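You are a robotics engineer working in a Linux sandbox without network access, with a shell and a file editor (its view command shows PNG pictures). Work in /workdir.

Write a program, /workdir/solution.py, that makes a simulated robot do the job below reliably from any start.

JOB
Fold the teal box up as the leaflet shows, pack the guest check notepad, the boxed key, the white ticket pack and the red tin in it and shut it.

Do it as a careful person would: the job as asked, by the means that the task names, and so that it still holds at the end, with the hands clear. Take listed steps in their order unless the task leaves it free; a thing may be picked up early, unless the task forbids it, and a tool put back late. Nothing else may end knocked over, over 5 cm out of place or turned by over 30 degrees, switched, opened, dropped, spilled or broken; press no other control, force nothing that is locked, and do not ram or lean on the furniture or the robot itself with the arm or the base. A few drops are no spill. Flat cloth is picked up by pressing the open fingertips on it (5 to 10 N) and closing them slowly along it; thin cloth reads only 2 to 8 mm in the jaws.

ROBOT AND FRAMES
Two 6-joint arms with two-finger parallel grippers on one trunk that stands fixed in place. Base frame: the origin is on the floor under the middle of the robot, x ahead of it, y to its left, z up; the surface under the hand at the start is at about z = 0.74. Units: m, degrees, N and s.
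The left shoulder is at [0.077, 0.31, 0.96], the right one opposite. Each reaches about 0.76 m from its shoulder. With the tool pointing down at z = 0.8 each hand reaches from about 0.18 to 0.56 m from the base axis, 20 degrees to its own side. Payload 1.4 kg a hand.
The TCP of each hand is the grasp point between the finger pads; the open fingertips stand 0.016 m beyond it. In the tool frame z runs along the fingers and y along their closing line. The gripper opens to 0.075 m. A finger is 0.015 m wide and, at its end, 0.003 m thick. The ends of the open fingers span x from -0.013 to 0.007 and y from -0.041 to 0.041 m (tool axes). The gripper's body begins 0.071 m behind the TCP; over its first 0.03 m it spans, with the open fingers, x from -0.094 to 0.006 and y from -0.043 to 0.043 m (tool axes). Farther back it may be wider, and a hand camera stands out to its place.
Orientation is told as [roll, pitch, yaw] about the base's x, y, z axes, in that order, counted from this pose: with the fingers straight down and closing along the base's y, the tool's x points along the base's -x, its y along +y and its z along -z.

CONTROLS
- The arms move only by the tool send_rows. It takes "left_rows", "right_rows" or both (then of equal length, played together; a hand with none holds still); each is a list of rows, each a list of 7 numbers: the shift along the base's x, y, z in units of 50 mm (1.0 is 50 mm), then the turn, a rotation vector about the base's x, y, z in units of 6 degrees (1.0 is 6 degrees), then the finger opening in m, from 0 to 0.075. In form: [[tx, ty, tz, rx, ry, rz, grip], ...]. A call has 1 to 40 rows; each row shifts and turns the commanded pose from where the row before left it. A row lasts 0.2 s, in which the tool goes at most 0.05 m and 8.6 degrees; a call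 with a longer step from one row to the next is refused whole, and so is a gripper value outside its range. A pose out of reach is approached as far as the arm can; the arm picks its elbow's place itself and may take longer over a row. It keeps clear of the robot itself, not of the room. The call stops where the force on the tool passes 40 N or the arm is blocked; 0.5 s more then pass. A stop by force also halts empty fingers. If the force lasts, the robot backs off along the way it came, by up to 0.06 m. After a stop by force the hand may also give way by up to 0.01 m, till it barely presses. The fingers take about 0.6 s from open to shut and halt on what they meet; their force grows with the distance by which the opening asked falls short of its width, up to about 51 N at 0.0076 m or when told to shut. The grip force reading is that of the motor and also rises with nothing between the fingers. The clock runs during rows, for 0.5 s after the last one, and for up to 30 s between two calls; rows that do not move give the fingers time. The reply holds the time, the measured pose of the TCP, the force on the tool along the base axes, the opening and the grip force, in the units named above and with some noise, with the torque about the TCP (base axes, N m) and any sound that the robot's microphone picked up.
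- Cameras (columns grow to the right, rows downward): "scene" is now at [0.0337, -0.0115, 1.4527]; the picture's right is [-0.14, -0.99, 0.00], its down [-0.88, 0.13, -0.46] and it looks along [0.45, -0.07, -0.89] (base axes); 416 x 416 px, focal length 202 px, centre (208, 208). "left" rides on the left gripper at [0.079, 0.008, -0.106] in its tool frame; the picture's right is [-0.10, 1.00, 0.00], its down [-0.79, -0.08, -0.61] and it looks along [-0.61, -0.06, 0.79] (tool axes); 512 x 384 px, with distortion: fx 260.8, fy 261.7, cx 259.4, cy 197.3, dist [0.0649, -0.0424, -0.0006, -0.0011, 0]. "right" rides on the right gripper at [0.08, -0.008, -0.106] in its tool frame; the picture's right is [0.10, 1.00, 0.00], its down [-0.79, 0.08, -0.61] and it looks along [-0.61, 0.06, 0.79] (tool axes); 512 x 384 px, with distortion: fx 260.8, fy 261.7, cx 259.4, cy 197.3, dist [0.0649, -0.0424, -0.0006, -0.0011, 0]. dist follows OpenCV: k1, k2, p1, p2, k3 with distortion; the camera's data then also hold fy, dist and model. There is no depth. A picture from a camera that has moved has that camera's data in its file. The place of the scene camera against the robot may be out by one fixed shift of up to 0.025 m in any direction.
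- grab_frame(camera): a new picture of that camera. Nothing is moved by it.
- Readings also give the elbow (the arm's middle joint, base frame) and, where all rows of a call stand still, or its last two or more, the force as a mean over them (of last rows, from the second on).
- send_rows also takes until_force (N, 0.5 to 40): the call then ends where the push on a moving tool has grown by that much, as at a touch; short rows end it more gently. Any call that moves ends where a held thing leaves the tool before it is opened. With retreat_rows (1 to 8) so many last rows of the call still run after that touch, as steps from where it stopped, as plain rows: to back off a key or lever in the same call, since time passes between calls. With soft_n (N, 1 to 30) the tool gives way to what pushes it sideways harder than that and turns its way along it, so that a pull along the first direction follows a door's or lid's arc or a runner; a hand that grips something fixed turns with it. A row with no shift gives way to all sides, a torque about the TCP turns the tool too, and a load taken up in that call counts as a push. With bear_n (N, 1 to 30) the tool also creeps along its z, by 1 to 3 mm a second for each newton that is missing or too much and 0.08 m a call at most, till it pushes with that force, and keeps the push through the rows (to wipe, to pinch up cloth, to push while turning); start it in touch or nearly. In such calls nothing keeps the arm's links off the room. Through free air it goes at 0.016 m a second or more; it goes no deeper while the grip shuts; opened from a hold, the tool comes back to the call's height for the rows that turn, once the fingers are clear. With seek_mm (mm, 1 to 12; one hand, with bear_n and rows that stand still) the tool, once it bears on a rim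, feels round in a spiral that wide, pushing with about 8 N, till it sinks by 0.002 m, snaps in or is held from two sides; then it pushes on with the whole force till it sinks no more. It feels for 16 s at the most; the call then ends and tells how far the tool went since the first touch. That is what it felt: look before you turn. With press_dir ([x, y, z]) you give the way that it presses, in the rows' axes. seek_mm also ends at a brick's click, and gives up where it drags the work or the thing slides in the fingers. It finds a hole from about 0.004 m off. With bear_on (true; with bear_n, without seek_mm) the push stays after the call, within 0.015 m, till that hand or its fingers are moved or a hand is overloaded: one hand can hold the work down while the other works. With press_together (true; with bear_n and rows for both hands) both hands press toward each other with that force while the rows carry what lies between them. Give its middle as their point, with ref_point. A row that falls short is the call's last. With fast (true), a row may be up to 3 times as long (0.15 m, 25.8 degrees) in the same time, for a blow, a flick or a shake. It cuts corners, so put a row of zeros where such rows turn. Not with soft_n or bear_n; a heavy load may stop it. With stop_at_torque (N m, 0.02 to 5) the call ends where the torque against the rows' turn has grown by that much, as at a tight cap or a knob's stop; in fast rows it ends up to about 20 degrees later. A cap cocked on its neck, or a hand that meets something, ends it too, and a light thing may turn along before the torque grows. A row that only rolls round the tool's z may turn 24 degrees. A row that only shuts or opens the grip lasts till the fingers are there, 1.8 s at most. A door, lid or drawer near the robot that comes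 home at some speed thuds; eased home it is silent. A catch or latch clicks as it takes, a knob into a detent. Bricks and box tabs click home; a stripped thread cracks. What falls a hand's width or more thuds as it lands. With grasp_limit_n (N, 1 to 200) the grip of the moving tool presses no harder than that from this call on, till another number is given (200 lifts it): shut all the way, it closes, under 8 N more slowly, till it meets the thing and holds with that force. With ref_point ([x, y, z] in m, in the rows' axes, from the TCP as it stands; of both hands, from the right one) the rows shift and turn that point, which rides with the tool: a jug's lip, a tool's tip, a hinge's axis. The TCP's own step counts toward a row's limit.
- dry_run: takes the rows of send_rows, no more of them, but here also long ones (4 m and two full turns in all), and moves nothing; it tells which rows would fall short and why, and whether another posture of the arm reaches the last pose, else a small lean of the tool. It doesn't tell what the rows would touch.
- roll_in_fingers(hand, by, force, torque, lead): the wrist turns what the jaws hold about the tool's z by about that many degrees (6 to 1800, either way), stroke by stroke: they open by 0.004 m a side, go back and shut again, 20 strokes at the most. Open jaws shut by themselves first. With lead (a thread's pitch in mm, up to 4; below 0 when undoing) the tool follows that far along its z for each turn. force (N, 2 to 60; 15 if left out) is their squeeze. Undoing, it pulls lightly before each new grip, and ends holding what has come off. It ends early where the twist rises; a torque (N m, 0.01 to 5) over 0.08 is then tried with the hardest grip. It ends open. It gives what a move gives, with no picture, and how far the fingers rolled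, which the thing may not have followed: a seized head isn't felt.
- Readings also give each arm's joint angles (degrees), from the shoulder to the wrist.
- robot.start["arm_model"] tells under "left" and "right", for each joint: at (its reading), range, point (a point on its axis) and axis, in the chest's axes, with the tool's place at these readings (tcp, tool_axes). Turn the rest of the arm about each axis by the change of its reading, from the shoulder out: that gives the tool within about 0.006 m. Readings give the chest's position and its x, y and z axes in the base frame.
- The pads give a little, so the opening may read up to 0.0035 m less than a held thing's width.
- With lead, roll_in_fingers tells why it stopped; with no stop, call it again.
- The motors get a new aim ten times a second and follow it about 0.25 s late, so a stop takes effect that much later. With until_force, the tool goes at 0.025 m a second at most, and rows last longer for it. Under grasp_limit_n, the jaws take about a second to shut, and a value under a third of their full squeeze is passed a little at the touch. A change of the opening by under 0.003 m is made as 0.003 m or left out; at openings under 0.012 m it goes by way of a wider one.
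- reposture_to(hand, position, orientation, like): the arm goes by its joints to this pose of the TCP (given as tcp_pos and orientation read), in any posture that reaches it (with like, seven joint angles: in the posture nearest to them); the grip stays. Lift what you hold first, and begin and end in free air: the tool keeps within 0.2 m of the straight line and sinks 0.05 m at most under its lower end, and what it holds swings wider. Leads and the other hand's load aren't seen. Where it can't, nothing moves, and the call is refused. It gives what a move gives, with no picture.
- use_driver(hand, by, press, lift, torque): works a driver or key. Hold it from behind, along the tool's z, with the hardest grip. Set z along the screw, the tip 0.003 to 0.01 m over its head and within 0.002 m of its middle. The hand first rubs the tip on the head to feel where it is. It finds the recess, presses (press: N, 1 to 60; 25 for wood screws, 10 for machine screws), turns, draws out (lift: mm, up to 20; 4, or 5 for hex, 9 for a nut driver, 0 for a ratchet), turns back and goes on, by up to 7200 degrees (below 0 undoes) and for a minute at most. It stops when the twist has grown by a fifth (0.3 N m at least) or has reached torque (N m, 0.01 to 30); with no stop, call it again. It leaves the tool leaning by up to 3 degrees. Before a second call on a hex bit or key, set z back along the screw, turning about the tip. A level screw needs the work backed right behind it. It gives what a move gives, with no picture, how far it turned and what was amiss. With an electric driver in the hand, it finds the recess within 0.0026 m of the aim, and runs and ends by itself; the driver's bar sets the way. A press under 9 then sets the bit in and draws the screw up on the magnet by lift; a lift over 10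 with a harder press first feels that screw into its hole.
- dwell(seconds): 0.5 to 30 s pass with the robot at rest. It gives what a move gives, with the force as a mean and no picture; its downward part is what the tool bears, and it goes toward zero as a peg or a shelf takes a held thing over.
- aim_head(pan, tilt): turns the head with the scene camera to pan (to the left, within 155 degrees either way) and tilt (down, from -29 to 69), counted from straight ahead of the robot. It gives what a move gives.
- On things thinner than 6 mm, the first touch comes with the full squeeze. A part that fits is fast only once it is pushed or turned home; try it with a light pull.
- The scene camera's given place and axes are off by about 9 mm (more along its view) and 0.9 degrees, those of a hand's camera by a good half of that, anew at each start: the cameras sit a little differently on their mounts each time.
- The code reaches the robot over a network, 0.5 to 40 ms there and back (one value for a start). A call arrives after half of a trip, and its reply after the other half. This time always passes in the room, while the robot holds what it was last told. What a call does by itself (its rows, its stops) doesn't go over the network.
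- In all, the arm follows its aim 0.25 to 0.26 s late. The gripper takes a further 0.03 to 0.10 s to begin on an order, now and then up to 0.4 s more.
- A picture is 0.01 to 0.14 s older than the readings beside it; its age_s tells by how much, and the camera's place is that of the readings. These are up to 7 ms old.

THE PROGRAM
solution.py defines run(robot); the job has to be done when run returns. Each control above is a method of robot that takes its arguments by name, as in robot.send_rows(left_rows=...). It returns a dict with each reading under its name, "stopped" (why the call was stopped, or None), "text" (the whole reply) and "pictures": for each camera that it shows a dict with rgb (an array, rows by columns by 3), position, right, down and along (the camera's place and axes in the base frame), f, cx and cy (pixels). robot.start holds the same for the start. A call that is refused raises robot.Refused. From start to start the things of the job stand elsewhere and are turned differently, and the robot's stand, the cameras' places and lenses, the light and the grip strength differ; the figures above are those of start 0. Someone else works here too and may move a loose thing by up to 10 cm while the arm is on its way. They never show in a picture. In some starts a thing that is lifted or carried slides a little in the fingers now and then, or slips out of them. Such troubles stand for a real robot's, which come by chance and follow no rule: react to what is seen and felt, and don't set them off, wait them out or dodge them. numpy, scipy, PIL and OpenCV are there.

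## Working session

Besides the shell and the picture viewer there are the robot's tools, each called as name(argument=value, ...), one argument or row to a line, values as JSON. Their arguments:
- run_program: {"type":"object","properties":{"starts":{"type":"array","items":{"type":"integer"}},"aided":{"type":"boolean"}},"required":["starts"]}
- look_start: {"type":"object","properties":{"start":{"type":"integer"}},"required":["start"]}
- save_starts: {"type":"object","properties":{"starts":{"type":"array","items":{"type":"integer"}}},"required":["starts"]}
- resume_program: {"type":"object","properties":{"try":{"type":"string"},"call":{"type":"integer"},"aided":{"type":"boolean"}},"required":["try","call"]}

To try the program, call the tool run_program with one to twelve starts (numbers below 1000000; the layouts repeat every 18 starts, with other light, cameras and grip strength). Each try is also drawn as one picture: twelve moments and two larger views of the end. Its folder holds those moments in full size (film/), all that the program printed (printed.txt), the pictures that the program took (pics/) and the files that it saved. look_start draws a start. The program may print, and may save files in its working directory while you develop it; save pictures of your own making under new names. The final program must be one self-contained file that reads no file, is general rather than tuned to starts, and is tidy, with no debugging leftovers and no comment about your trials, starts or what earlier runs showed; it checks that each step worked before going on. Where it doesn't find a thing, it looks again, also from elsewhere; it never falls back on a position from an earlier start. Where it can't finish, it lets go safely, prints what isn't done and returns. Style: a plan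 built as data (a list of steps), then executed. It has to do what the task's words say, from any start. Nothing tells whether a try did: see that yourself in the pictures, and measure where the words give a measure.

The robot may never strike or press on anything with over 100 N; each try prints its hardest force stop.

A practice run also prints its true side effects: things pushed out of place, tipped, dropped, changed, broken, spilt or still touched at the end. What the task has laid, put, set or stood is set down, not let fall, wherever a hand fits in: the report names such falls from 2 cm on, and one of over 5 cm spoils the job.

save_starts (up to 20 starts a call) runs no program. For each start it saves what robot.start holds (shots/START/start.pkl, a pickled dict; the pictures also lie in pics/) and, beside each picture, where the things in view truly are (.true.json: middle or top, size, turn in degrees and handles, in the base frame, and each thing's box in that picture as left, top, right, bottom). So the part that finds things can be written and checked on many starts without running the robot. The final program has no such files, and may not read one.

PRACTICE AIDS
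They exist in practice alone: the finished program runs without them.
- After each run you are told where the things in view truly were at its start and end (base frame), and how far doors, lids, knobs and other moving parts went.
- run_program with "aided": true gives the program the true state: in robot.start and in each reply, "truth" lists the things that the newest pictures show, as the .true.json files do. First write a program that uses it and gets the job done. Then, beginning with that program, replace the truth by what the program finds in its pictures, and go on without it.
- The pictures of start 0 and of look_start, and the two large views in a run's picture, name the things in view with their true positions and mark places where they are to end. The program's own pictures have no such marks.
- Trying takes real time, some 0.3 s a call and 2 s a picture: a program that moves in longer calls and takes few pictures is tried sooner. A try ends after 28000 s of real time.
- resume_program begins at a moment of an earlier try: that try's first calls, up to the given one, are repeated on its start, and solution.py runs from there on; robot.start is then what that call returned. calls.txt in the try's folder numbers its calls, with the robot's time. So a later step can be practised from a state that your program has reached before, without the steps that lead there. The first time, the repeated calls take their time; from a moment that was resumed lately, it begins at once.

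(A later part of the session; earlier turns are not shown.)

View /workdir/tmp/a.png

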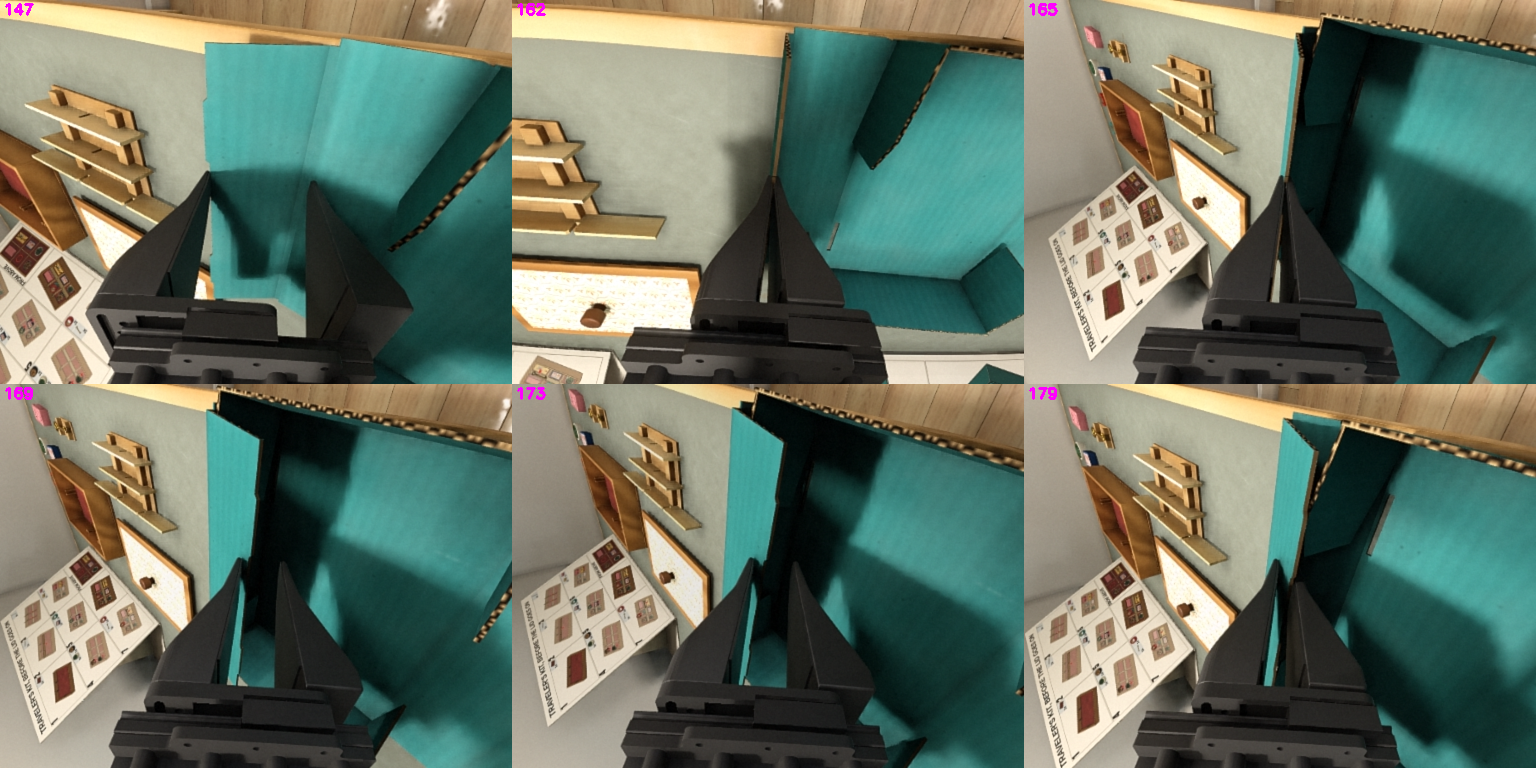

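```bash
cd /workdir && cat build.sh && ls src runs tmp && wc -l src/*
```

```text
#!/bin/bash
# build.sh EXPERIMENT [RUN CALL]
cd /workdir/src; cat $(cat ORDER) dev.py $1 > ../solution.py
python3 - "$2" "$3" >> ../solution.py <<'P'
import sys,pickle,glob,base64
if sys.argv[1]:
    n=int(sys.argv[2]);r=pickle.load(open(glob.glob(f'/workdir/runs/{sys.argv[1]}*/log.pkl')[0],'rb'))[n-1]
    if 'after' in r: a=r['after']
    else:
        s=dict(r['state']);a=dict(offsets=r['offsets'],mounts=r['mounts'],aim=r['aim'],grip=s.pop('grip'),true=s.pop('true'),job=dict(s,box=('BOX',*s['box'])))
    print('\n\nRESUME =',repr(base64.b64encode(pickle.dumps(dict(a,n=n))).decode()))
else: print('\n\nRESUME = None')
P
python3 -m py_compile ../solution.py
runs:
002_start1
003_start0
004_start15
005_start15
006_start15
007_start15
008_start15
009_start15
010_start15
011_start15
012_start0
012_start5
012_start8
012_start9
013_start5
014_start0
015_start0
016_start0
017_start0
018_start0
019_start0
020_start0
021_start0

src:
ORDER
body.py
box.py
calib.py
cam.py
dev.py
dev_old.py
e1.py
e10.py
e2.py
e3.py
e4.py
e5.py
e6.py
e7.py
e8.py
e9.py
fit.py
job.py
kin.py
rig.py

tmp:
a.png
c1.py
c2.py
c3.py
c4.py
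c5.py
c6.py
c7.py
c8.py
c9.py
cal.pkl
d1.py
d2.py
errfit.py
fing.py
fit004.pkl
flatfit.py
kin0.py
lay.py
lib.py
m0.png
m1.png
maps.py
mont.py
o1.py
o2.py
ov.py
reach.py
s13.pkl
show.py
stiff.py
t1.py
t2.py
tab.py
    1 src/ORDER
   63 src/body.py
   79 src/box.py
  104 src/calib.py
   65 src/cam.py
  124 src/dev.py
  112 src/dev_old.py
   27 src/e1.py
   25 src/e10.py
   34 src/e2.py
   42 src/e3.py
   36 src/e4.py
   53 src/e5.py
   43 src/e6.py
    9 src/e7.py
   26 src/e8.py
    5 src/e9.py
  131 src/fit.py
  231 src/job.py
  113 src/kin.py
  115 src/rig.py
 1438 total
```

```bash
cd /workdir && cat src/kin.py src/body.py src/cam.py src/box.py
```

```text
import functools
import itertools

import numpy as np
import cv2
from scipy import ndimage
from scipy.optimize import least_squares
from scipy.spatial import ConvexHull
from scipy.spatial.transform import Rotation as Rot

HANDS = ('left', 'right')
SIDE = {'left': 1.0, 'right': -1.0}
DOWN = np.diag([-1.0, 1.0, -1.0])
EX, EY, EZ = np.eye(3)


def unit(v):
    v = np.asarray(v, float)
    return v / np.linalg.norm(v)


def rot(axis, deg):
    return Rot.from_rotvec(unit(axis) * np.radians(deg)).as_matrix()


def frame(R=None, p=(0, 0, 0)):
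    T = np.eye(4)
    if R is not None:
        T[:3, :3] = R
    T[:3, 3] = p
    return T


def inv(T):
    return frame(T[:3, :3].T, -T[:3, :3].T @ T[:3, 3])


def apply(T, pts):
    return np.asarray(pts, float) @ T[:3, :3].T + T[:3, 3]


def about(axis, point, deg):
    R = rot(axis, deg)
    return frame(R, np.asarray(point) - R @ point)


def shifted(T, d):
    return frame(T[:3, :3], T[:3, 3] + d)


def turn_between(A, B):
    return np.degrees(Rot.from_matrix(B[:3, :3] @ A[:3, :3].T).as_rotvec())


def blend(A, B, s):
    R = Rot.from_rotvec(np.radians(turn_between(A, B)) * s).as_matrix() @ A[:3, :3]
    return frame(R, A[:3, 3] + s * (B[:3, 3] - A[:3, 3]))


def axes(z, x):
    """Tool axes with the fingers along z and the camera side toward x."""
    z = unit(z)
    x = unit(np.asarray(x, float) - z * np.dot(x, z))
    return np.column_stack([x, np.cross(z, x), z])


# Arm geometry with the joints, counted from the elbow-square posture, at zero.
UPPER, FORE, WRIST, TCP_FROM_WRIST = 0.264, np.array([0.245, 0.06]), 0.074, np.array([0.044, 0, 0.1663])
Q_ZERO = np.array([0, 0, 90, 90, 90, 0.0])
Q_RANGE = np.array([[-148, 173], [-88, 118], [2, 175], [-88, 88], [2, 178], [-118, 118.0]])


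def joint_lines(hand):
    s = SIDE[hand]
    points = np.array([[.06, .3 * s, .92], [.08, .3 * s, .96], [.08, .3 * s, 1.224],
                       [.325, .3 * s, 1.284], [.325, .3 * s, 1.21], [.325, .3 * s, 1.21]])
    return points, np.array([-s * EZ, EY, EY, EY, s * EX, s * EZ])


def link_frames(hand, q):
    T, out = np.eye(4), []
    for p, a, d in zip(*joint_lines(hand), np.asarray(q) - Q_ZERO):
        T = T @ about(a, p, d)
        out.append(T)
    return out


def forward(hand, q):
    return link_frames(hand, q)[-1] @ frame(DOWN, [.281, .3 * SIDE[hand], 1.0437])


def inverse(hand, T):
    """Joint angles for a tool pose and their least distance from a limit, in degrees."""
    s = SIDE[hand]
    w = T[:3, 3] - T[:3, :3] @ TCP_FROM_WRIST - [.06, .3 * s, .96]
    pan = np.arctan2(w[1], w[0])
    M = rot(EZ, -np.degrees(pan)) @ T[:3, :3] @ DOWN
    pitch, roll, spin = np.arctan2(M[0, 2], M[2, 2]), -np.arcsin(np.clip(M[1, 2], -1, 1)), np.arctan2(M[1, 0], M[1, 1])
    r = np.hypot(w[0], w[1]) - 0.02 + WRIST * np.sin(pitch)
    z = w[2] + WRIST * np.cos(pitch)
    d, fore = np.hypot(r, z), np.hypot(*FORE)
    over = max(d - (UPPER + fore), 0)
    c1 = np.clip((UPPER ** 2 + d * d - fore ** 2) / (2 * UPPER * d), -1, 1)
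    c2 = np.clip((d * d - UPPER ** 2 - fore ** 2) / (2 * UPPER * fore), -1, 1)
    a2 = np.arctan2(r, z) - np.arccos(c1)
    a3 = np.arccos(c2) - np.arctan2(*FORE)
    q = np.degrees([-s * pan, a2, a3, pitch - a2 - a3, s * roll, s * spin]) + Q_ZERO
    margin = min((q - Q_RANGE[:, 0]).min(), (Q_RANGE[:, 1] - q).min(), np.degrees(np.arccos(c2)) - 10)
    return q, margin - 1000 * over


def yaw_of(T):
    return np.degrees(np.arctan2(T[1, 0], T[0, 0]))


OPEN, TIP = 0.075, 0.016
STIFFNESS = np.array([80, 80, 80, 10, 10, 10.0])


def tip_pose(R, point, y=0.0):
    """The tool pose that has the end of the fingers, y off their middle, at a point."""
    return frame(R, np.asarray(point) - R @ np.array([0, y, TIP]))


def loaded(hand, T, force, y=0.0):
    """The pose to ask for so that the soft arm, standing at T, presses there with its fingertips."""
    q, point = inverse(hand, T)[0], apply(T, [0, y, TIP])
    torques = [np.dot(F[:3, :3] @ axis, np.cross(point - apply(F, hub), force))
               for F, hub, axis in zip(link_frames(hand, q), *joint_lines(hand))]
    return forward(hand, q + np.degrees(torques / STIFFNESS)) @ inv(forward(hand, q)) @ T


def joint_room(hand, T):
    """By about how many degrees a pose keeps within the arm's limits and off the robot's own trunk."""
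    q, margin = inverse(hand, T)
    camera = apply(T, [.085, 0, -.115])[:2] - [.06, .3 * SIDE[hand]]
    return min(margin, 77 - q[0], 300 * (np.linalg.norm(camera) - .115))


def block(xs, ys, zs):
    return np.array([[x, y, z] for x in xs for y in ys for z in zs])


def hand_parts(gap):
    """Corners of the convex parts of a hand, in its tool frame."""
    slices = [(.016, -.005, .003), (0, -.016, .0045), (-.025, -.041, .012), (-.05, -.062, .026), (-.069, -.062, .026)]
    fingers = [np.vstack([block((x, .007), (s * gap / 2, s * (gap / 2 + thick)), (z,)) for z, x, thick in pair])
               for s in (-1, 1) for pair in zip(slices, slices[1:])]
    return fingers + [block((-.094, .007), (-.045, .045), (-.069, -.10)), block((-.08, -.008), (-.036, .036), (-.10, -.2)),
                      block((-.01, .075), (-.012, .012), (-.11, -.135)), block((.062, .102), (-.03, .03), (-.095, -.135))]


def arm_parts(hand, q, gap):
    """Corners of the convex parts of a whole arm, in the base frame."""
    links, (points, _) = link_frames(hand, q), joint_lines(hand)
    shoulder, elbow, wrist, _, hub = (apply(links[j], points[j]) for j in (1, 2, 3, 4, 5))
    motor = apply(links[3], points[4] + [.07, 0, 0])
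    ball = np.vstack([np.eye(3), -np.eye(3), block((-.6, .6), (-.6, .6), (-.6, .6))])
    rods = [np.vstack([a + ball * r, b + ball * r])
            for a, b, r in ((shoulder, elbow, .055), (elbow, wrist, .06), (wrist, hub, .05), (hub, motor, .045))]
    return [apply(forward(hand, q), part) for part in hand_parts(gap)] + rods


HAND_CORNERS = np.vstack(hand_parts(OPEN))


@functools.lru_cache(None)
def hand_faces(gap):
    return [ConvexHull(part).equations for part in hand_parts(gap)]


def hand_clearance(T, gap, points):
    """About how far the hand keeps from a cloud of points."""
    P = apply(inv(T), points)
    P = P[np.linalg.norm(P - [0, 0, -.09], axis=1) < .17]
    return min((P @ E[:, :3].T + E[:, 3]).max(1).min() for E in hand_faces(round(gap, 3))) if len(P) else .03


TABLE = 0.74


class View:
    """A picture with its lens, the place of its camera and the pixels that the arms leave free."""

    def __init__(self, pic):
        self.rgb = np.ascontiguousarray(pic['rgb'])
        self.f = np.array([pic['f'], pic.get('fy') or pic['f']], float)
        self.c = np.array([pic['cx'], pic['cy']], float) - 0.5
        self.dist = np.zeros(5) if pic.get('dist') is None else np.array(pic['dist'], float)
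        R = np.column_stack([pic['right'], pic['down'], pic['along']])
        self.T = frame(Rot.from_matrix(R).as_matrix(), pic['position'])
        self.free = np.zeros(self.rgb.shape[:2], np.uint8)
        self.free[2:-2, 2:-2] = 1
        self.smooth = cv2.GaussianBlur(self.rgb.astype(np.float32), (0, 0), 0.7)
        r, g, b = np.moveaxis(self.smooth, 2, 0)
        self.teal = (g + b - 2 * r) / (r + g + b + 20)
        self.light = np.log(g + 10)

    def pixels(self, P):
        """Pixels of points given in the camera's own axes."""
        z = np.maximum(P[..., 2], 1e-3)
        x, y = np.clip(P[..., 0] / z, -30, 30), np.clip(P[..., 1] / z, -30, 30)
        k1, k2, p1, p2, k3 = self.dist
        r2 = np.minimum(x * x + y * y, 2.0)
        g = 1 + r2 * (k1 + r2 * (k2 + r2 * k3))
        u = np.stack([x * g + 2 * p1 * x * y + p2 * (r2 + 2 * x * x), y * g + p1 * (r2 + 2 * y * y) + 2 * p2 * x * y], -1)
        return np.where(P[..., 2:] > 1e-3, u * self.f + self.c, -1e4)

    def project(self, pts):
        return self.pixels(apply(inv(self.T), pts))

    def rays(self, uv):
        K = np.array([[self.f[0], 0, self.c[0]], [0, self.f[1], self.c[1]], [0, 0, 1]])
        xy = cv2.undistortPoints(np.asarray(uv, float).reshape(-1, 1, 2), K, self.dist).reshape(-1, 2)
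        return np.column_stack([xy, np.ones(len(xy))]) @ self.T[:3, :3].T

    def on_plane(self, uv, z):
        d = self.rays(uv)
        return self.T[:3, 3] + d * ((z - self.T[2, 3]) / d[:, 2:])

    def hide(self, parts, margin):
        """Marks the pixels that convex bodies cover as not free."""
        for part in parts:
            P = apply(inv(self.T), part)
            near, far = P[P[:, 2] <= .02], P[P[:, 2] > .02]
            if len(far):
                cuts = [a + (b - a) * (.02 - a[2]) / (b[2] - a[2]) for a in near for b in far]
                hull = cv2.convexHull(self.pixels(np.vstack([far, *cuts])).astype(np.int32))
                cv2.fillConvexPoly(self.free, hull, 0)
                cv2.polylines(self.free, [hull], True, 0, 2 * margin)


def sample(image, uv):
    uv = uv.astype(np.float32)
    return cv2.remap(image, uv[..., 0], uv[..., 1], cv2.INTER_LINEAR)


def grid(T, xs, ys):
    """Points of a frame's plane: rows along its x, columns along its y."""
    X, Y = np.meshgrid(xs, ys, indexing='ij')
    return apply(T, np.stack([X, Y, 0 * X], -1))


# The box, in its own frame: origin under the middle of the floor panel, y toward the lid, z up.
CARD = 0.002
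HX, HY, WALL = 0.101, 0.0745, 0.055
EAR_Y, EAR_END = 0.0722, 0.1313
LID_Y, LID_END, LID_X = 0.1297, 0.2716, 0.0973
TOP_Y, INNER_Y, INNER_END = -0.1296, -0.134, -0.1873
WING_X, FLAP_END = 0.1455, 0.3195


def _panels():
    """name: (parent, point on the crease, axis of the crease, outline as it lies flat)."""
    def strip(x0, y0, x1, y1):
        return [(-x0, y0), (x0, y0), (x1, y1), (-x1, y1)]
    P = {'floor': (None, (0, 0), EZ, strip(HX, -HY, HX, HY)),
         'front': ('floor', (0, -HY), -EX, strip(HX, -HY, HX, TOP_Y)),
         'top': ('front', (0, TOP_Y), -EX, strip(.099, TOP_Y, .099, INNER_Y)),
         'inner': ('top', (0, INNER_Y), -EX, strip(.0985, INNER_Y, .0955, INNER_END)),
         'back': ('floor', (0, HY), EX, strip(HX, HY, HX, LID_Y)),
         'lid': ('back', (0, LID_Y), EX, strip(LID_X, LID_Y, LID_X, LID_END)),
         'flap': ('lid', (0, LID_END), EX, strip(.094, LID_END, .081, FLAP_END))}
    wing = [(LID_X, .1335), (.1135, .1405), (.126, .1535), (.137, .170), (WING_X, .189), (WING_X, .2487), (LID_X, .2675)]
    ear = [(.1035, EAR_Y), (.1545, EAR_Y), (.1545, .113), (.144, EAR_END), (.1035, EAR_END)]
    for s, n in ((-1, '-'), (1, '+')):
        P['side' + n] = ('floor', (s * HX, 0), -s * EY, [(s * HX, -EAR_Y), (s * .156, -EAR_Y), (s * .156, EAR_Y), (s * HX, EAR_Y)])
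        P['wing' + n] = ('lid', (s * LID_X, 0), -s * EY, [(s * x, y) for x, y in wing])
        for t, e in ((-1, 'front ear'), (1, 'back ear')):
            P[e + n] = ('side' + n, (0, t * EAR_Y), t * EX, [(s * x, t * y) for x, y in ear])
    return {name: (parent, np.array([*point, CARD / 2]), axis, np.array(outline))
            for name, (parent, point, axis, outline) in P.items()}


PANELS = _panels()
NAMES = list(PANELS)


def carried_by(name):
    """The creases between a panel and the floor."""
    return [] if name == 'floor' else [name] + carried_by(PANELS[name][0])


def depth_inside(outline, xy):
    """How far points lie inside a convex outline; below zero outside it."""
    along = np.roll(outline, -1, 0) - outline
    inward = np.column_stack([-along[:, 1], along[:, 0]]) / np.linalg.norm(along, axis=1)[:, None]
    inward *= np.sign(np.dot(outline.mean(0) - outline[0], inward[0]))
    return (xy @ inward.T - (outline * inward).sum(1)).min(-1)


class Box:
    """Where the box lies and how far each of its creases is bent."""

    def __init__(self, T, angles=None):
        self.T = T
        self.angles = dict.fromkeys(NAMES[1:], 0.0) if angles is None else dict(angles)
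        self.frames = {'floor': T}
        for name, (parent, point, axis, _) in list(PANELS.items())[1:]:
            self.frames[name] = self.frames[parent] @ about(axis, point, self.angles[name])

    def bent(self, angles):
        return Box(self.T, {**self.angles, **angles})

    def at(self, T):
        return Box(T, self.angles)

    def corners(self, name):
        outline = PANELS[name][3]
        return apply(self.frames[name], np.column_stack([outline, np.full(len(outline), CARD / 2)]))

    def hides(self, eye, pts, slack=0.004):
        """Which points have card between them and the eye."""
        hidden = np.zeros(len(pts), bool)
        far = np.linalg.norm(pts - eye, axis=1)
        for name, F in self.frames.items():
            e, P = apply(inv(F), eye), apply(inv(F), pts)
            s = (CARD / 2 - e[2]) / (P[:, 2] - e[2] + 1e-12)
            hidden |= (s > 0) & ((1 - s) * far > slack) & (depth_inside(PANELS[name][3], e[:2] + s[:, None] * (P - e)[:, :2]) > 0)
        return hidden
```

```bash
cd /workdir && cat src/fit.py src/rig.py src/calib.py
```

```text
def _rim():
    """Points along the outlines of the panels: panel, place, outward normal, and whether it is a crease."""
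    rows = []
    for k, (name, (_, _, _, outline)) in enumerate(PANELS.items()):
        for a, b in zip(outline, np.roll(outline, -1, 0)):
            count = int(np.linalg.norm(b - a) / .005)
            normal = unit([b[1] - a[1], a[0] - b[0]])
            normal *= np.sign(np.dot(a - outline.mean(0), normal))
            for p in a + np.outer((np.arange(count) + .5) / max(count, 1), b - a):
                beyond = [n for n in NAMES if depth_inside(PANELS[n][3], p + normal * .0005) > 0]
                if not beyond or beyond[0] == PANELS[name][0]:
                    rows.append((k, [*p, 0], [*normal, 0], bool(beyond)))
    return [np.array(column) for column in zip(*rows)]


RIM_PANEL, RIM_POINT, RIM_NORMAL, RIM_CREASE = _rim()
RIM_MOVED = np.array([[n in carried_by(name) for n in NAMES[1:]] for name in NAMES])[RIM_PANEL]


def rim_in_view(view, box):
    """The rim points that the picture should show: number, place, pixel, outward direction in the picture."""
    F = np.array([box.frames[n] for n in NAMES])[RIM_PANEL]
    eye, up = view.T[:3, 3], F[:, :3, 2]
    face = np.sign(((eye - F[:, :3, 3]) * up).sum(1))[:, None]
    P = np.einsum('nij,nj->ni', F[:, :3, :3], RIM_POINT) + F[:, :3, 3] + up * (1 + face) * CARD / 2
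    N = np.einsum('nij,nj->ni', F[:, :3, :3], RIM_NORMAL)
    uv = view.project(P)
    level = np.array([0] + [abs(box.angles[n]) < 12 for n in NAMES[1:]], bool)[RIM_PANEL]
    k = np.flatnonzero((sample(view.free, uv[None])[0] > 0) & (~RIM_CREASE | (level & (face[:, 0] > 0))))
    k = k[~box.hides(eye, P[k])]
    P, N, up, face, uv = P[k], N[k], up[k], face[k], uv[k]
    along = view.project(P + .001 * np.cross(N, up)) - uv
    out = np.column_stack([-along[:, 1], along[:, 0]]) / (np.linalg.norm(along, axis=1)[:, None] + 1e-9)
    cut_shows = ((eye - P) * N).sum(1)[:, None] > 0
    out *= np.sign(((view.project(P + .001 * (N - .5 * cut_shows * face * up)) - uv) * out).sum(1))[:, None]
    return k, P, uv, out


def profiles(image, uv, out, steps):
    """The picture along short lines across an edge, averaged a little along it."""
    S = uv[:, None] + out[:, None] * steps[:, None]
    along = np.column_stack([-out[:, 1], out[:, 0]])[:, None]
    return np.mean([sample(image, S + k * along).astype(np.float32) for k in (-1.2, 0, 1.2)], 0)


def peaks(response, steps, reach):
    """For each line the offset of its best peak near the middle, and the peak's height."""
    inner = response[:, 1:-1]
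    is_peak = (inner >= response[:, :-2]) & (inner >= response[:, 2:]) & (abs(steps[1:-1]) <= reach)
    j = (np.minimum(inner, 4) * is_peak * np.exp(-(steps[1:-1] / reach) ** 2)).argmax(1) + 1
    n = np.arange(len(j))
    a, b, c = response[n, j - 1], response[n, j], response[n, j + 1]
    return steps[j] + .5 * np.clip(.5 * (a - c) / (a - 2 * b + c - 1e-9), -.5, .5), b * is_peak[n, j - 1]


def rim_offsets(view, k, uv, out, reach):
    """By how many pixels the picture's edges lie outside the model's, and which were found."""
    steps = np.arange(-reach - 4, reach + 4.1, .5)
    teal, light, free = (profiles(image, uv, out, steps) for image in (view.teal, view.light, view.free))
    cut = -ndimage.gaussian_filter1d(teal, 2, order=1) / .012 * (ndimage.maximum_filter1d(teal, 11) > .22)
    crease = ndimage.gaussian_filter1d(light, 2.5, order=2) / .0012 * (ndimage.minimum_filter1d(teal, 13) > .15)
    response = np.where(RIM_CREASE[k, None], crease * (reach <= 5), cut) * (ndimage.minimum_filter1d(free, 7) > .9)
    offset, height = peaks(response, steps, reach)
    return offset, height > 1


def twist(x):
    return frame(Rot.from_rotvec(x[3:6]).as_matrix(), x[:3])


def untwist(T):
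    return np.r_[T[:3, 3], Rot.from_matrix(T[:3, :3]).as_rotvec()]


def rim_slopes(view, box, k, P, uv, out):
    """How the rim points move across their edges with the box's pose and with each crease."""
    G = np.stack([((view.project(P + 1e-4 * e) - uv) * out).sum(1) / 1e-4 for e in np.eye(3)], 1)
    R = box.T[:3, :3]
    bends = [(np.cross(box.frames[n][:3, :3] @ PANELS[n][2], P - apply(box.frames[n], PANELS[n][1])) * G).sum(1) for n in NAMES[1:]]
    return np.hstack([G @ R, np.cross(P - box.T[:3, 3], G) @ R, np.column_stack(bends) * RIM_MOVED[k]])


def fit_box(views, start, pose_sigma, angle_sigma, reaches):
    """Draws the model onto the edges in the pictures. Gives it, the share of its rim that was met, and the information."""
    sigma = np.r_[pose_sigma[:3], np.radians(pose_sigma[3:]), np.radians([angle_sigma.get(n, .01) for n in NAMES[1:]])]
    x, box, share, info = np.zeros(len(sigma)), start, 0.0, np.zeros((len(sigma),) * 2)
    for reach in reaches:
        slopes, offsets, expected = [], [], 0
        for view in views:
            k, P, uv, out = rim_in_view(view, box)
            if len(k) > 3:
                offset, found = rim_offsets(view, k, uv, out, reach)
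                slopes.append(rim_slopes(view, box, k, P, uv, out)[found])
                offsets.append(offset[found])
                expected += np.sum(~RIM_CREASE[k] | found)
        if not slopes:
            return start, 0.0, 0 * info
        J, r, step = np.vstack(slopes), np.concatenate(offsets), 0 * x
        for scale in np.maximum(reach * np.array([.5, .3, .2, .15]), .5):
            weight = 1 / (scale ** 2 + (r - J @ step) ** 2) ** 2 * scale ** 2 / 4
            info = J.T @ (J * weight[:, None])
            step = np.linalg.solve(info + np.diag(sigma ** -2), J.T @ (weight * r) - x / sigma ** 2)
        x += step
        box = Box(start.T @ twist(x), {n: start.angles[n] + d for n, d in zip(NAMES[1:], np.degrees(x[6:]))})
        share = np.sum(abs(r - J @ step) < 1.2) / max(expected, 40)
    return box, share, info


def place_by_outline(view, box, turns, span, cell=0.004):
    """Lays the box's outline over the teal patch in the picture, as both fall on the table."""
    n, m = int((span + .42) / cell), int(.42 / cell)
    middle, eye = np.array([*box.T[:2, 3], TABLE + CARD]), view.T[:3, 3]
    steps = np.arange(-n, n + 1) * cell
    uv = view.project(grid(frame(None, middle), steps, steps))
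    votes = np.clip((sample(view.teal, uv) - .2) * 10, -1, 1) * sample(view.free, uv)
    best = (-np.inf, box)
    for turn in turns:
        turned = box.at(about(EZ, middle, turn) @ box.T)
        shape = np.zeros((2 * m + 1,) * 2, np.uint8)
        for name in NAMES:
            P = turned.corners(name) - eye
            P = eye + P * (middle[2] - eye[2]) / np.minimum(P[:, 2:], -.02) - middle
            cv2.fillConvexPoly(shape, np.round((P[:, 1::-1] / cell + m) * 8).astype(np.int32), 1, shift=3)
        match = cv2.matchTemplate(votes.astype(np.float32), shape.astype(np.float32), cv2.TM_CCORR)
        i, j = np.unravel_index(match.argmax(), match.shape)
        score = match[i, j] * cell ** 2
        if score > best[0]:
            best = (score, box.at(shifted(turned.T, np.array([i + m - n, j + m - n, 0]) * cell)))
    return best[1], best[0]


class Failed(Exception):
    """A step that did not come off."""


class Rig:
    """The two arms and the cameras. Its poses are real ones: the motors' readings put right by the calibration."""

    def __init__(self, robot):
        self.robot = robot
        self.reply = robot.start
        self.offsets = {h: np.zeros(6) for h in HANDS}
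        self.mounts = {camera: np.eye(4) for camera in (*HANDS, 'scene')}
        self.aim = {h: self.read_pose(h) for h in HANDS}
        self.grip = {h: float(np.clip(self.gap(h), 0, OPEN)) for h in HANDS}

    def call(self, control, **arguments):
        try:
            self.reply = {**self.reply, 'stopped': None, **getattr(self.robot, control)(**arguments)}
        except self.robot.Refused as refusal:
            raise Failed(f'{control} was refused: {refusal}') from None
        return self.reply

    def gap(self, hand):
        return self.reply[hand + '_finger_gap']

    def force(self, hand):
        return np.array(self.reply[hand + '_contact_force'])

    def read_pose(self, hand):
        R = Rot.from_euler('xyz', self.reply[hand + '_orientation'], degrees=True).as_matrix()
        return frame(R @ DOWN, self.reply[hand + '_tcp_pos'])

    def to_real(self, hand, T):
        return forward(hand, inverse(hand, T)[0] + self.offsets[hand])

    def to_motor(self, hand, T):
        q = inverse(hand, T)[0]
        return forward(hand, q - self.offsets[hand]) @ inv(forward(hand, q)) @ T

    def pose(self, hand):
        return self.to_real(hand, self.read_pose(hand))

    def target(self, hand):
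        return self.to_real(hand, self.aim[hand])

    def joints(self, hand):
        return inverse(hand, self.pose(hand))[0]

    def move(self, paths, grip=None, step=0.04, turn=7.0, rest=0, **options):
        """Takes the hands through lists of poses, in step with each other. Tells whether they got to the end.

        A hand's grip is one opening, or one for each of its poses."""
        paths = {**{h: [] for h in grip or {}}, **paths}
        count = max(max(map(len, paths.values())), 1)
        legs = {h: [self.aim[h]] + [self.to_motor(h, T) for T in path] for h, path in paths.items()}
        legs = {h: way + way[-1:] * (count + 1 - len(way)) for h, way in legs.items()}
        grips = {h: np.broadcast_to({**self.grip, **(grip or {})}[h], count) for h in paths}
        rows = {h: [] for h in paths}
        for i in range(count):
            pieces = max(max(np.linalg.norm(way[i + 1][:3, 3] - way[i][:3, 3]) / step,
                             np.linalg.norm(turn_between(way[i], way[i + 1])) / turn, 1) for way in legs.values())
            pieces = int(np.ceil(pieces - 1e-6))
            for h, way in legs.items():
                row = np.r_[(way[i + 1][:3, 3] - way[i][:3, 3]) / .05, turn_between(way[i], way[i + 1]) / 6] / pieces
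                rows[h] += [[*row.tolist(), float(grips[h][i])]] * pieces
        for h in paths:
            self.grip[h] = float(grips[h][-1])
            rows[h] += [[0.0] * 6 + [self.grip[h]]] * rest
        for first in range(0, max(map(len, rows.values())), 40):
            reply = self.call('send_rows', **{h + '_rows': r[first:first + 40] for h, r in rows.items()}, **options)
            if reply['stopped'] or 'out of reach' in reply['text']:
                self.aim.update({h: self.read_pose(h) for h in paths})
                return False
        self.aim.update({h: way[-1] for h, way in legs.items()})
        return True

    def route(self, hand, T, height):
        """A way through free air: straight up to a height, over by the joints, straight down."""
        ends = [self.target(hand), T]
        for k, end in enumerate(list(ends)):
            for part in (1, .75, .5, .25, 0):
                ends[k] = shifted(end, EZ * part * max(height - end[2, 3], 0))
                if inverse(hand, ends[k])[1] > 1:
                    break
        a, b = (inverse(hand, end)[0] for end in ends)
        count = int(max(np.abs(b - a).max() / 7, np.linalg.norm(ends[1][:3, 3] - ends[0][:3, 3]) / .035)) + 1
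        over = [forward(hand, a + (b - a) * s) for s in np.linspace(0, 1, count + 1)]
        lowest = min(end[2, 3] for end in ends)
        return [shifted(P, EZ * max(lowest - P[2, 3], 0)) for P in over] + [T]

    def travel(self, targets, height=TABLE + .13, **options):
        if not self.move({h: self.route(h, T, height) for h, T in targets.items()}, step=.048, turn=8.4, **options):
            raise Failed(f"an arm was stopped on its way: {self.reply['stopped'] or 'out of reach'}")

    def park_pose(self, hand):
        return frame(rot(EZ, 30 * SIDE[hand]) @ DOWN, [.24, .45 * SIDE[hand], 1.0])

    def park(self, *hands):
        self.travel({h: self.park_pose(h) for h in hands})

    def look(self, camera):
        view = View(self.call('grab_frame', camera=camera)['pictures'][camera])
        view.camera, view.told = camera, view.T
        view.tool = self.read_pose(camera) if camera in HANDS else None
        view.T = self.camera_pose(view)
        for hand in HANDS:
            view.hide(arm_parts(hand, self.joints(hand), self.gap(hand)), 4 if camera == 'scene' else 7)
        return view

    def camera_pose(self, view):
        if view.tool is None:
            return view.told @ self.mounts['scene']
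        return self.to_real(view.camera, view.tool) @ inv(view.tool) @ view.told @ self.mounts[view.camera]


# Leans of the hand (outward, sideways, about itself) from which it looks at the flat box to learn its own errors.
SURVEY = {'right': [(0, 0, 0), (-22, 0, -85), (10, 35, -30), (-25, -30, 25), (28, -20, 70), (0, 10, 100), (-12, -40, -50)],
          'left': [(0, 0, 0), (-15, 10, 60), (25, 30, 20), (5, -30, -25), (35, -10, -45), (10, 0, -85), (-10, 20, -20)]}


def leaning(hand, point, outward, sideways, spin):
    """Tool axes for a hand near a point, counted from the plane of its arm."""
    pan = np.degrees(np.arctan2(point[1] - .3 * SIDE[hand], point[0] - .06))
    return rot(EZ, pan) @ rot(EY, -outward) @ rot(EX, sideways) @ rot(EZ, spin) @ DOWN


def survey_pose(hand, box, lean, lens):
    """A pose with that lean from which the hand's camera sees much of the box's outline, widely spread."""
    rim = apply(box.T, RIM_POINT[~RIM_CREASE])
    mount = inv(lens.tool) @ lens.told
    options = []
    for point in block(np.arange(.24, .56, .04), np.arange(-.5, .25, .05), (TABLE + .13, TABLE + .19)):
        T = frame(leaning(hand, point, *lean), point)
        if joint_room(hand, T) > 8 and apply(T, HAND_CORNERS)[:, 0].max() < rim[:, 0].max():
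            P = apply(inv(T @ mount), rim)
            uv = lens.pixels(P)
            seen = sample(lens.free, uv[None])[0] > 0
            if seen.sum() > 30:
                options.append((np.sum(seen / np.linalg.norm(P, axis=1)) * np.linalg.det(np.cov(uv[seen].T)) ** .5, T))
    return max(options, key=lambda option: option[0])[1] if options else None


def finger_ends(hand):
    """The points of the open fingers that the hand's camera sees as their ends."""
    return block((.0035,), np.array([-1, 1]) * (OPEN / 2 + .0021) - .001 * SIDE[hand], (.014,))


def finger_pixels(views):
    """The ends of what stays dark in all of a hand's pictures."""
    view, pixels = views[0], []
    light = np.percentile([v.smooth[..., 1] for v in views], 60, axis=0)
    for u, v in np.round(view.pixels(apply(inv(view.told) @ view.tool, finger_ends(view.camera)))).astype(int):
        patch = cv2.resize(light[v - 35:v + 35, u - 30:u + 30], None, fx=4, fy=4, interpolation=cv2.INTER_CUBIC)
        labels, _ = ndimage.label(patch < np.mean(np.percentile(patch, (3, 60))))
        rows, columns = np.nonzero(labels == np.bincount(labels[-1], minlength=2)[1:].argmax() + 1)
        end = rows < rows.min() + 20
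        pixels.append([u - 30 + (columns[end].mean() - 1.5) / 4, v - 35 + (rows[end].mean() - 1.5) / 4])
    return np.array(pixels)


def sighting(view, box, turns, span):
    """The flat box as one picture has it: its pose in the camera's axes and a weight, or None."""
    rough, _ = place_by_outline(view, box, turns, span)
    reaches = (6, 4, 3, 3, 2, 2) if view.camera == 'scene' else (20, 14, 10, 7, 5, 4, 3, 3)
    found, share, info = fit_box([view], rough, (.03, .03, .03, 4, 4, 5), {}, reaches)
    if share < .55:
        return None
    unexplained = np.diag(np.r_[[.001] * 3, [.0035] * 3] ** 2)
    spread = np.linalg.inv(info[:6, :6] + np.eye(6)) + unexplained
    return view, inv(view.T) @ found.T, np.linalg.cholesky(np.linalg.inv(spread)).T


def solve_calibration(rig, sightings, fingers, box):
    """Sets the joint offsets and camera mounts that make all sightings agree, and gives the box's place."""
    sigma = np.r_[[1.2, 1.2, 1.2, 3, 3, 3] * 2, [.005, .005, .007, .007, .007, .007] * 2,
                  [.02, .02, .02, .012, .012, .012], .2, .2, 30, .002]
    start = frame(rot(EZ, yaw_of(box.T)), [*box.T[:2, 3], TABLE])

    def adopt(u):
        p = u * sigma
        rig.offsets = {'left': p[:6], 'right': p[6:12]}
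        rig.mounts = {'left': twist(p[12:18]), 'right': twist(p[18:24]), 'scene': twist(p[24:30])}
        return start @ frame(rot(EZ, p[32]), [p[30], p[31], p[33]])

    def misfit(u):
        T = adopt(u)
        errors = [W @ untwist(inv(rig.camera_pose(view) @ seen) @ T) for view, seen, W in sightings]
        errors += [(view.pixels(apply(inv(view.told @ rig.mounts[view.camera]) @ view.tool, finger_ends(view.camera))) - uv).ravel()
                   for view, uv in fingers]
        return np.concatenate([e / (1 + e @ e / 40) ** .25 for e in errors] + [u])

    return box.at(adopt(least_squares(misfit, np.zeros(len(sigma)), ftol=1e-4).x))


def calibrate(rig):
    """Finds the flat box and uses it as the target that shows the errors of the arms and cameras."""
    rig.travel({h: rig.park_pose(h) for h in HANDS}, grip=dict.fromkeys(HANDS, OPEN))
    rig.call('aim_head', pan=-10, tilt=60)
    first = sighting(rig.look('scene'), Box(frame(None, [.42, -.15, TABLE])), range(0, 360, 4), .35)
    if first is None:
        raise Failed('the flat box was not found')
    sightings, fingers = [first], []
    box = Box(first[0].T @ first[1])
    for hand in ('right', 'left'):
        views = [rig.look(hand)]
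        for lean in SURVEY[hand]:
            T = survey_pose(hand, box, lean, views[0])
            if T is not None:
                rig.travel({hand: T}, rest=2)
                views.append(rig.look(hand))
                seen = sighting(views[-1], box, range(-12, 13, 3), .06)
                if seen is not None:
                    sightings.append(seen)
                    box = solve_calibration(rig, sightings, fingers, box)
        fingers.append((views[0], finger_pixels(views)))
        rig.park(hand)
    return solve_calibration(rig, sightings, fingers, box)
```

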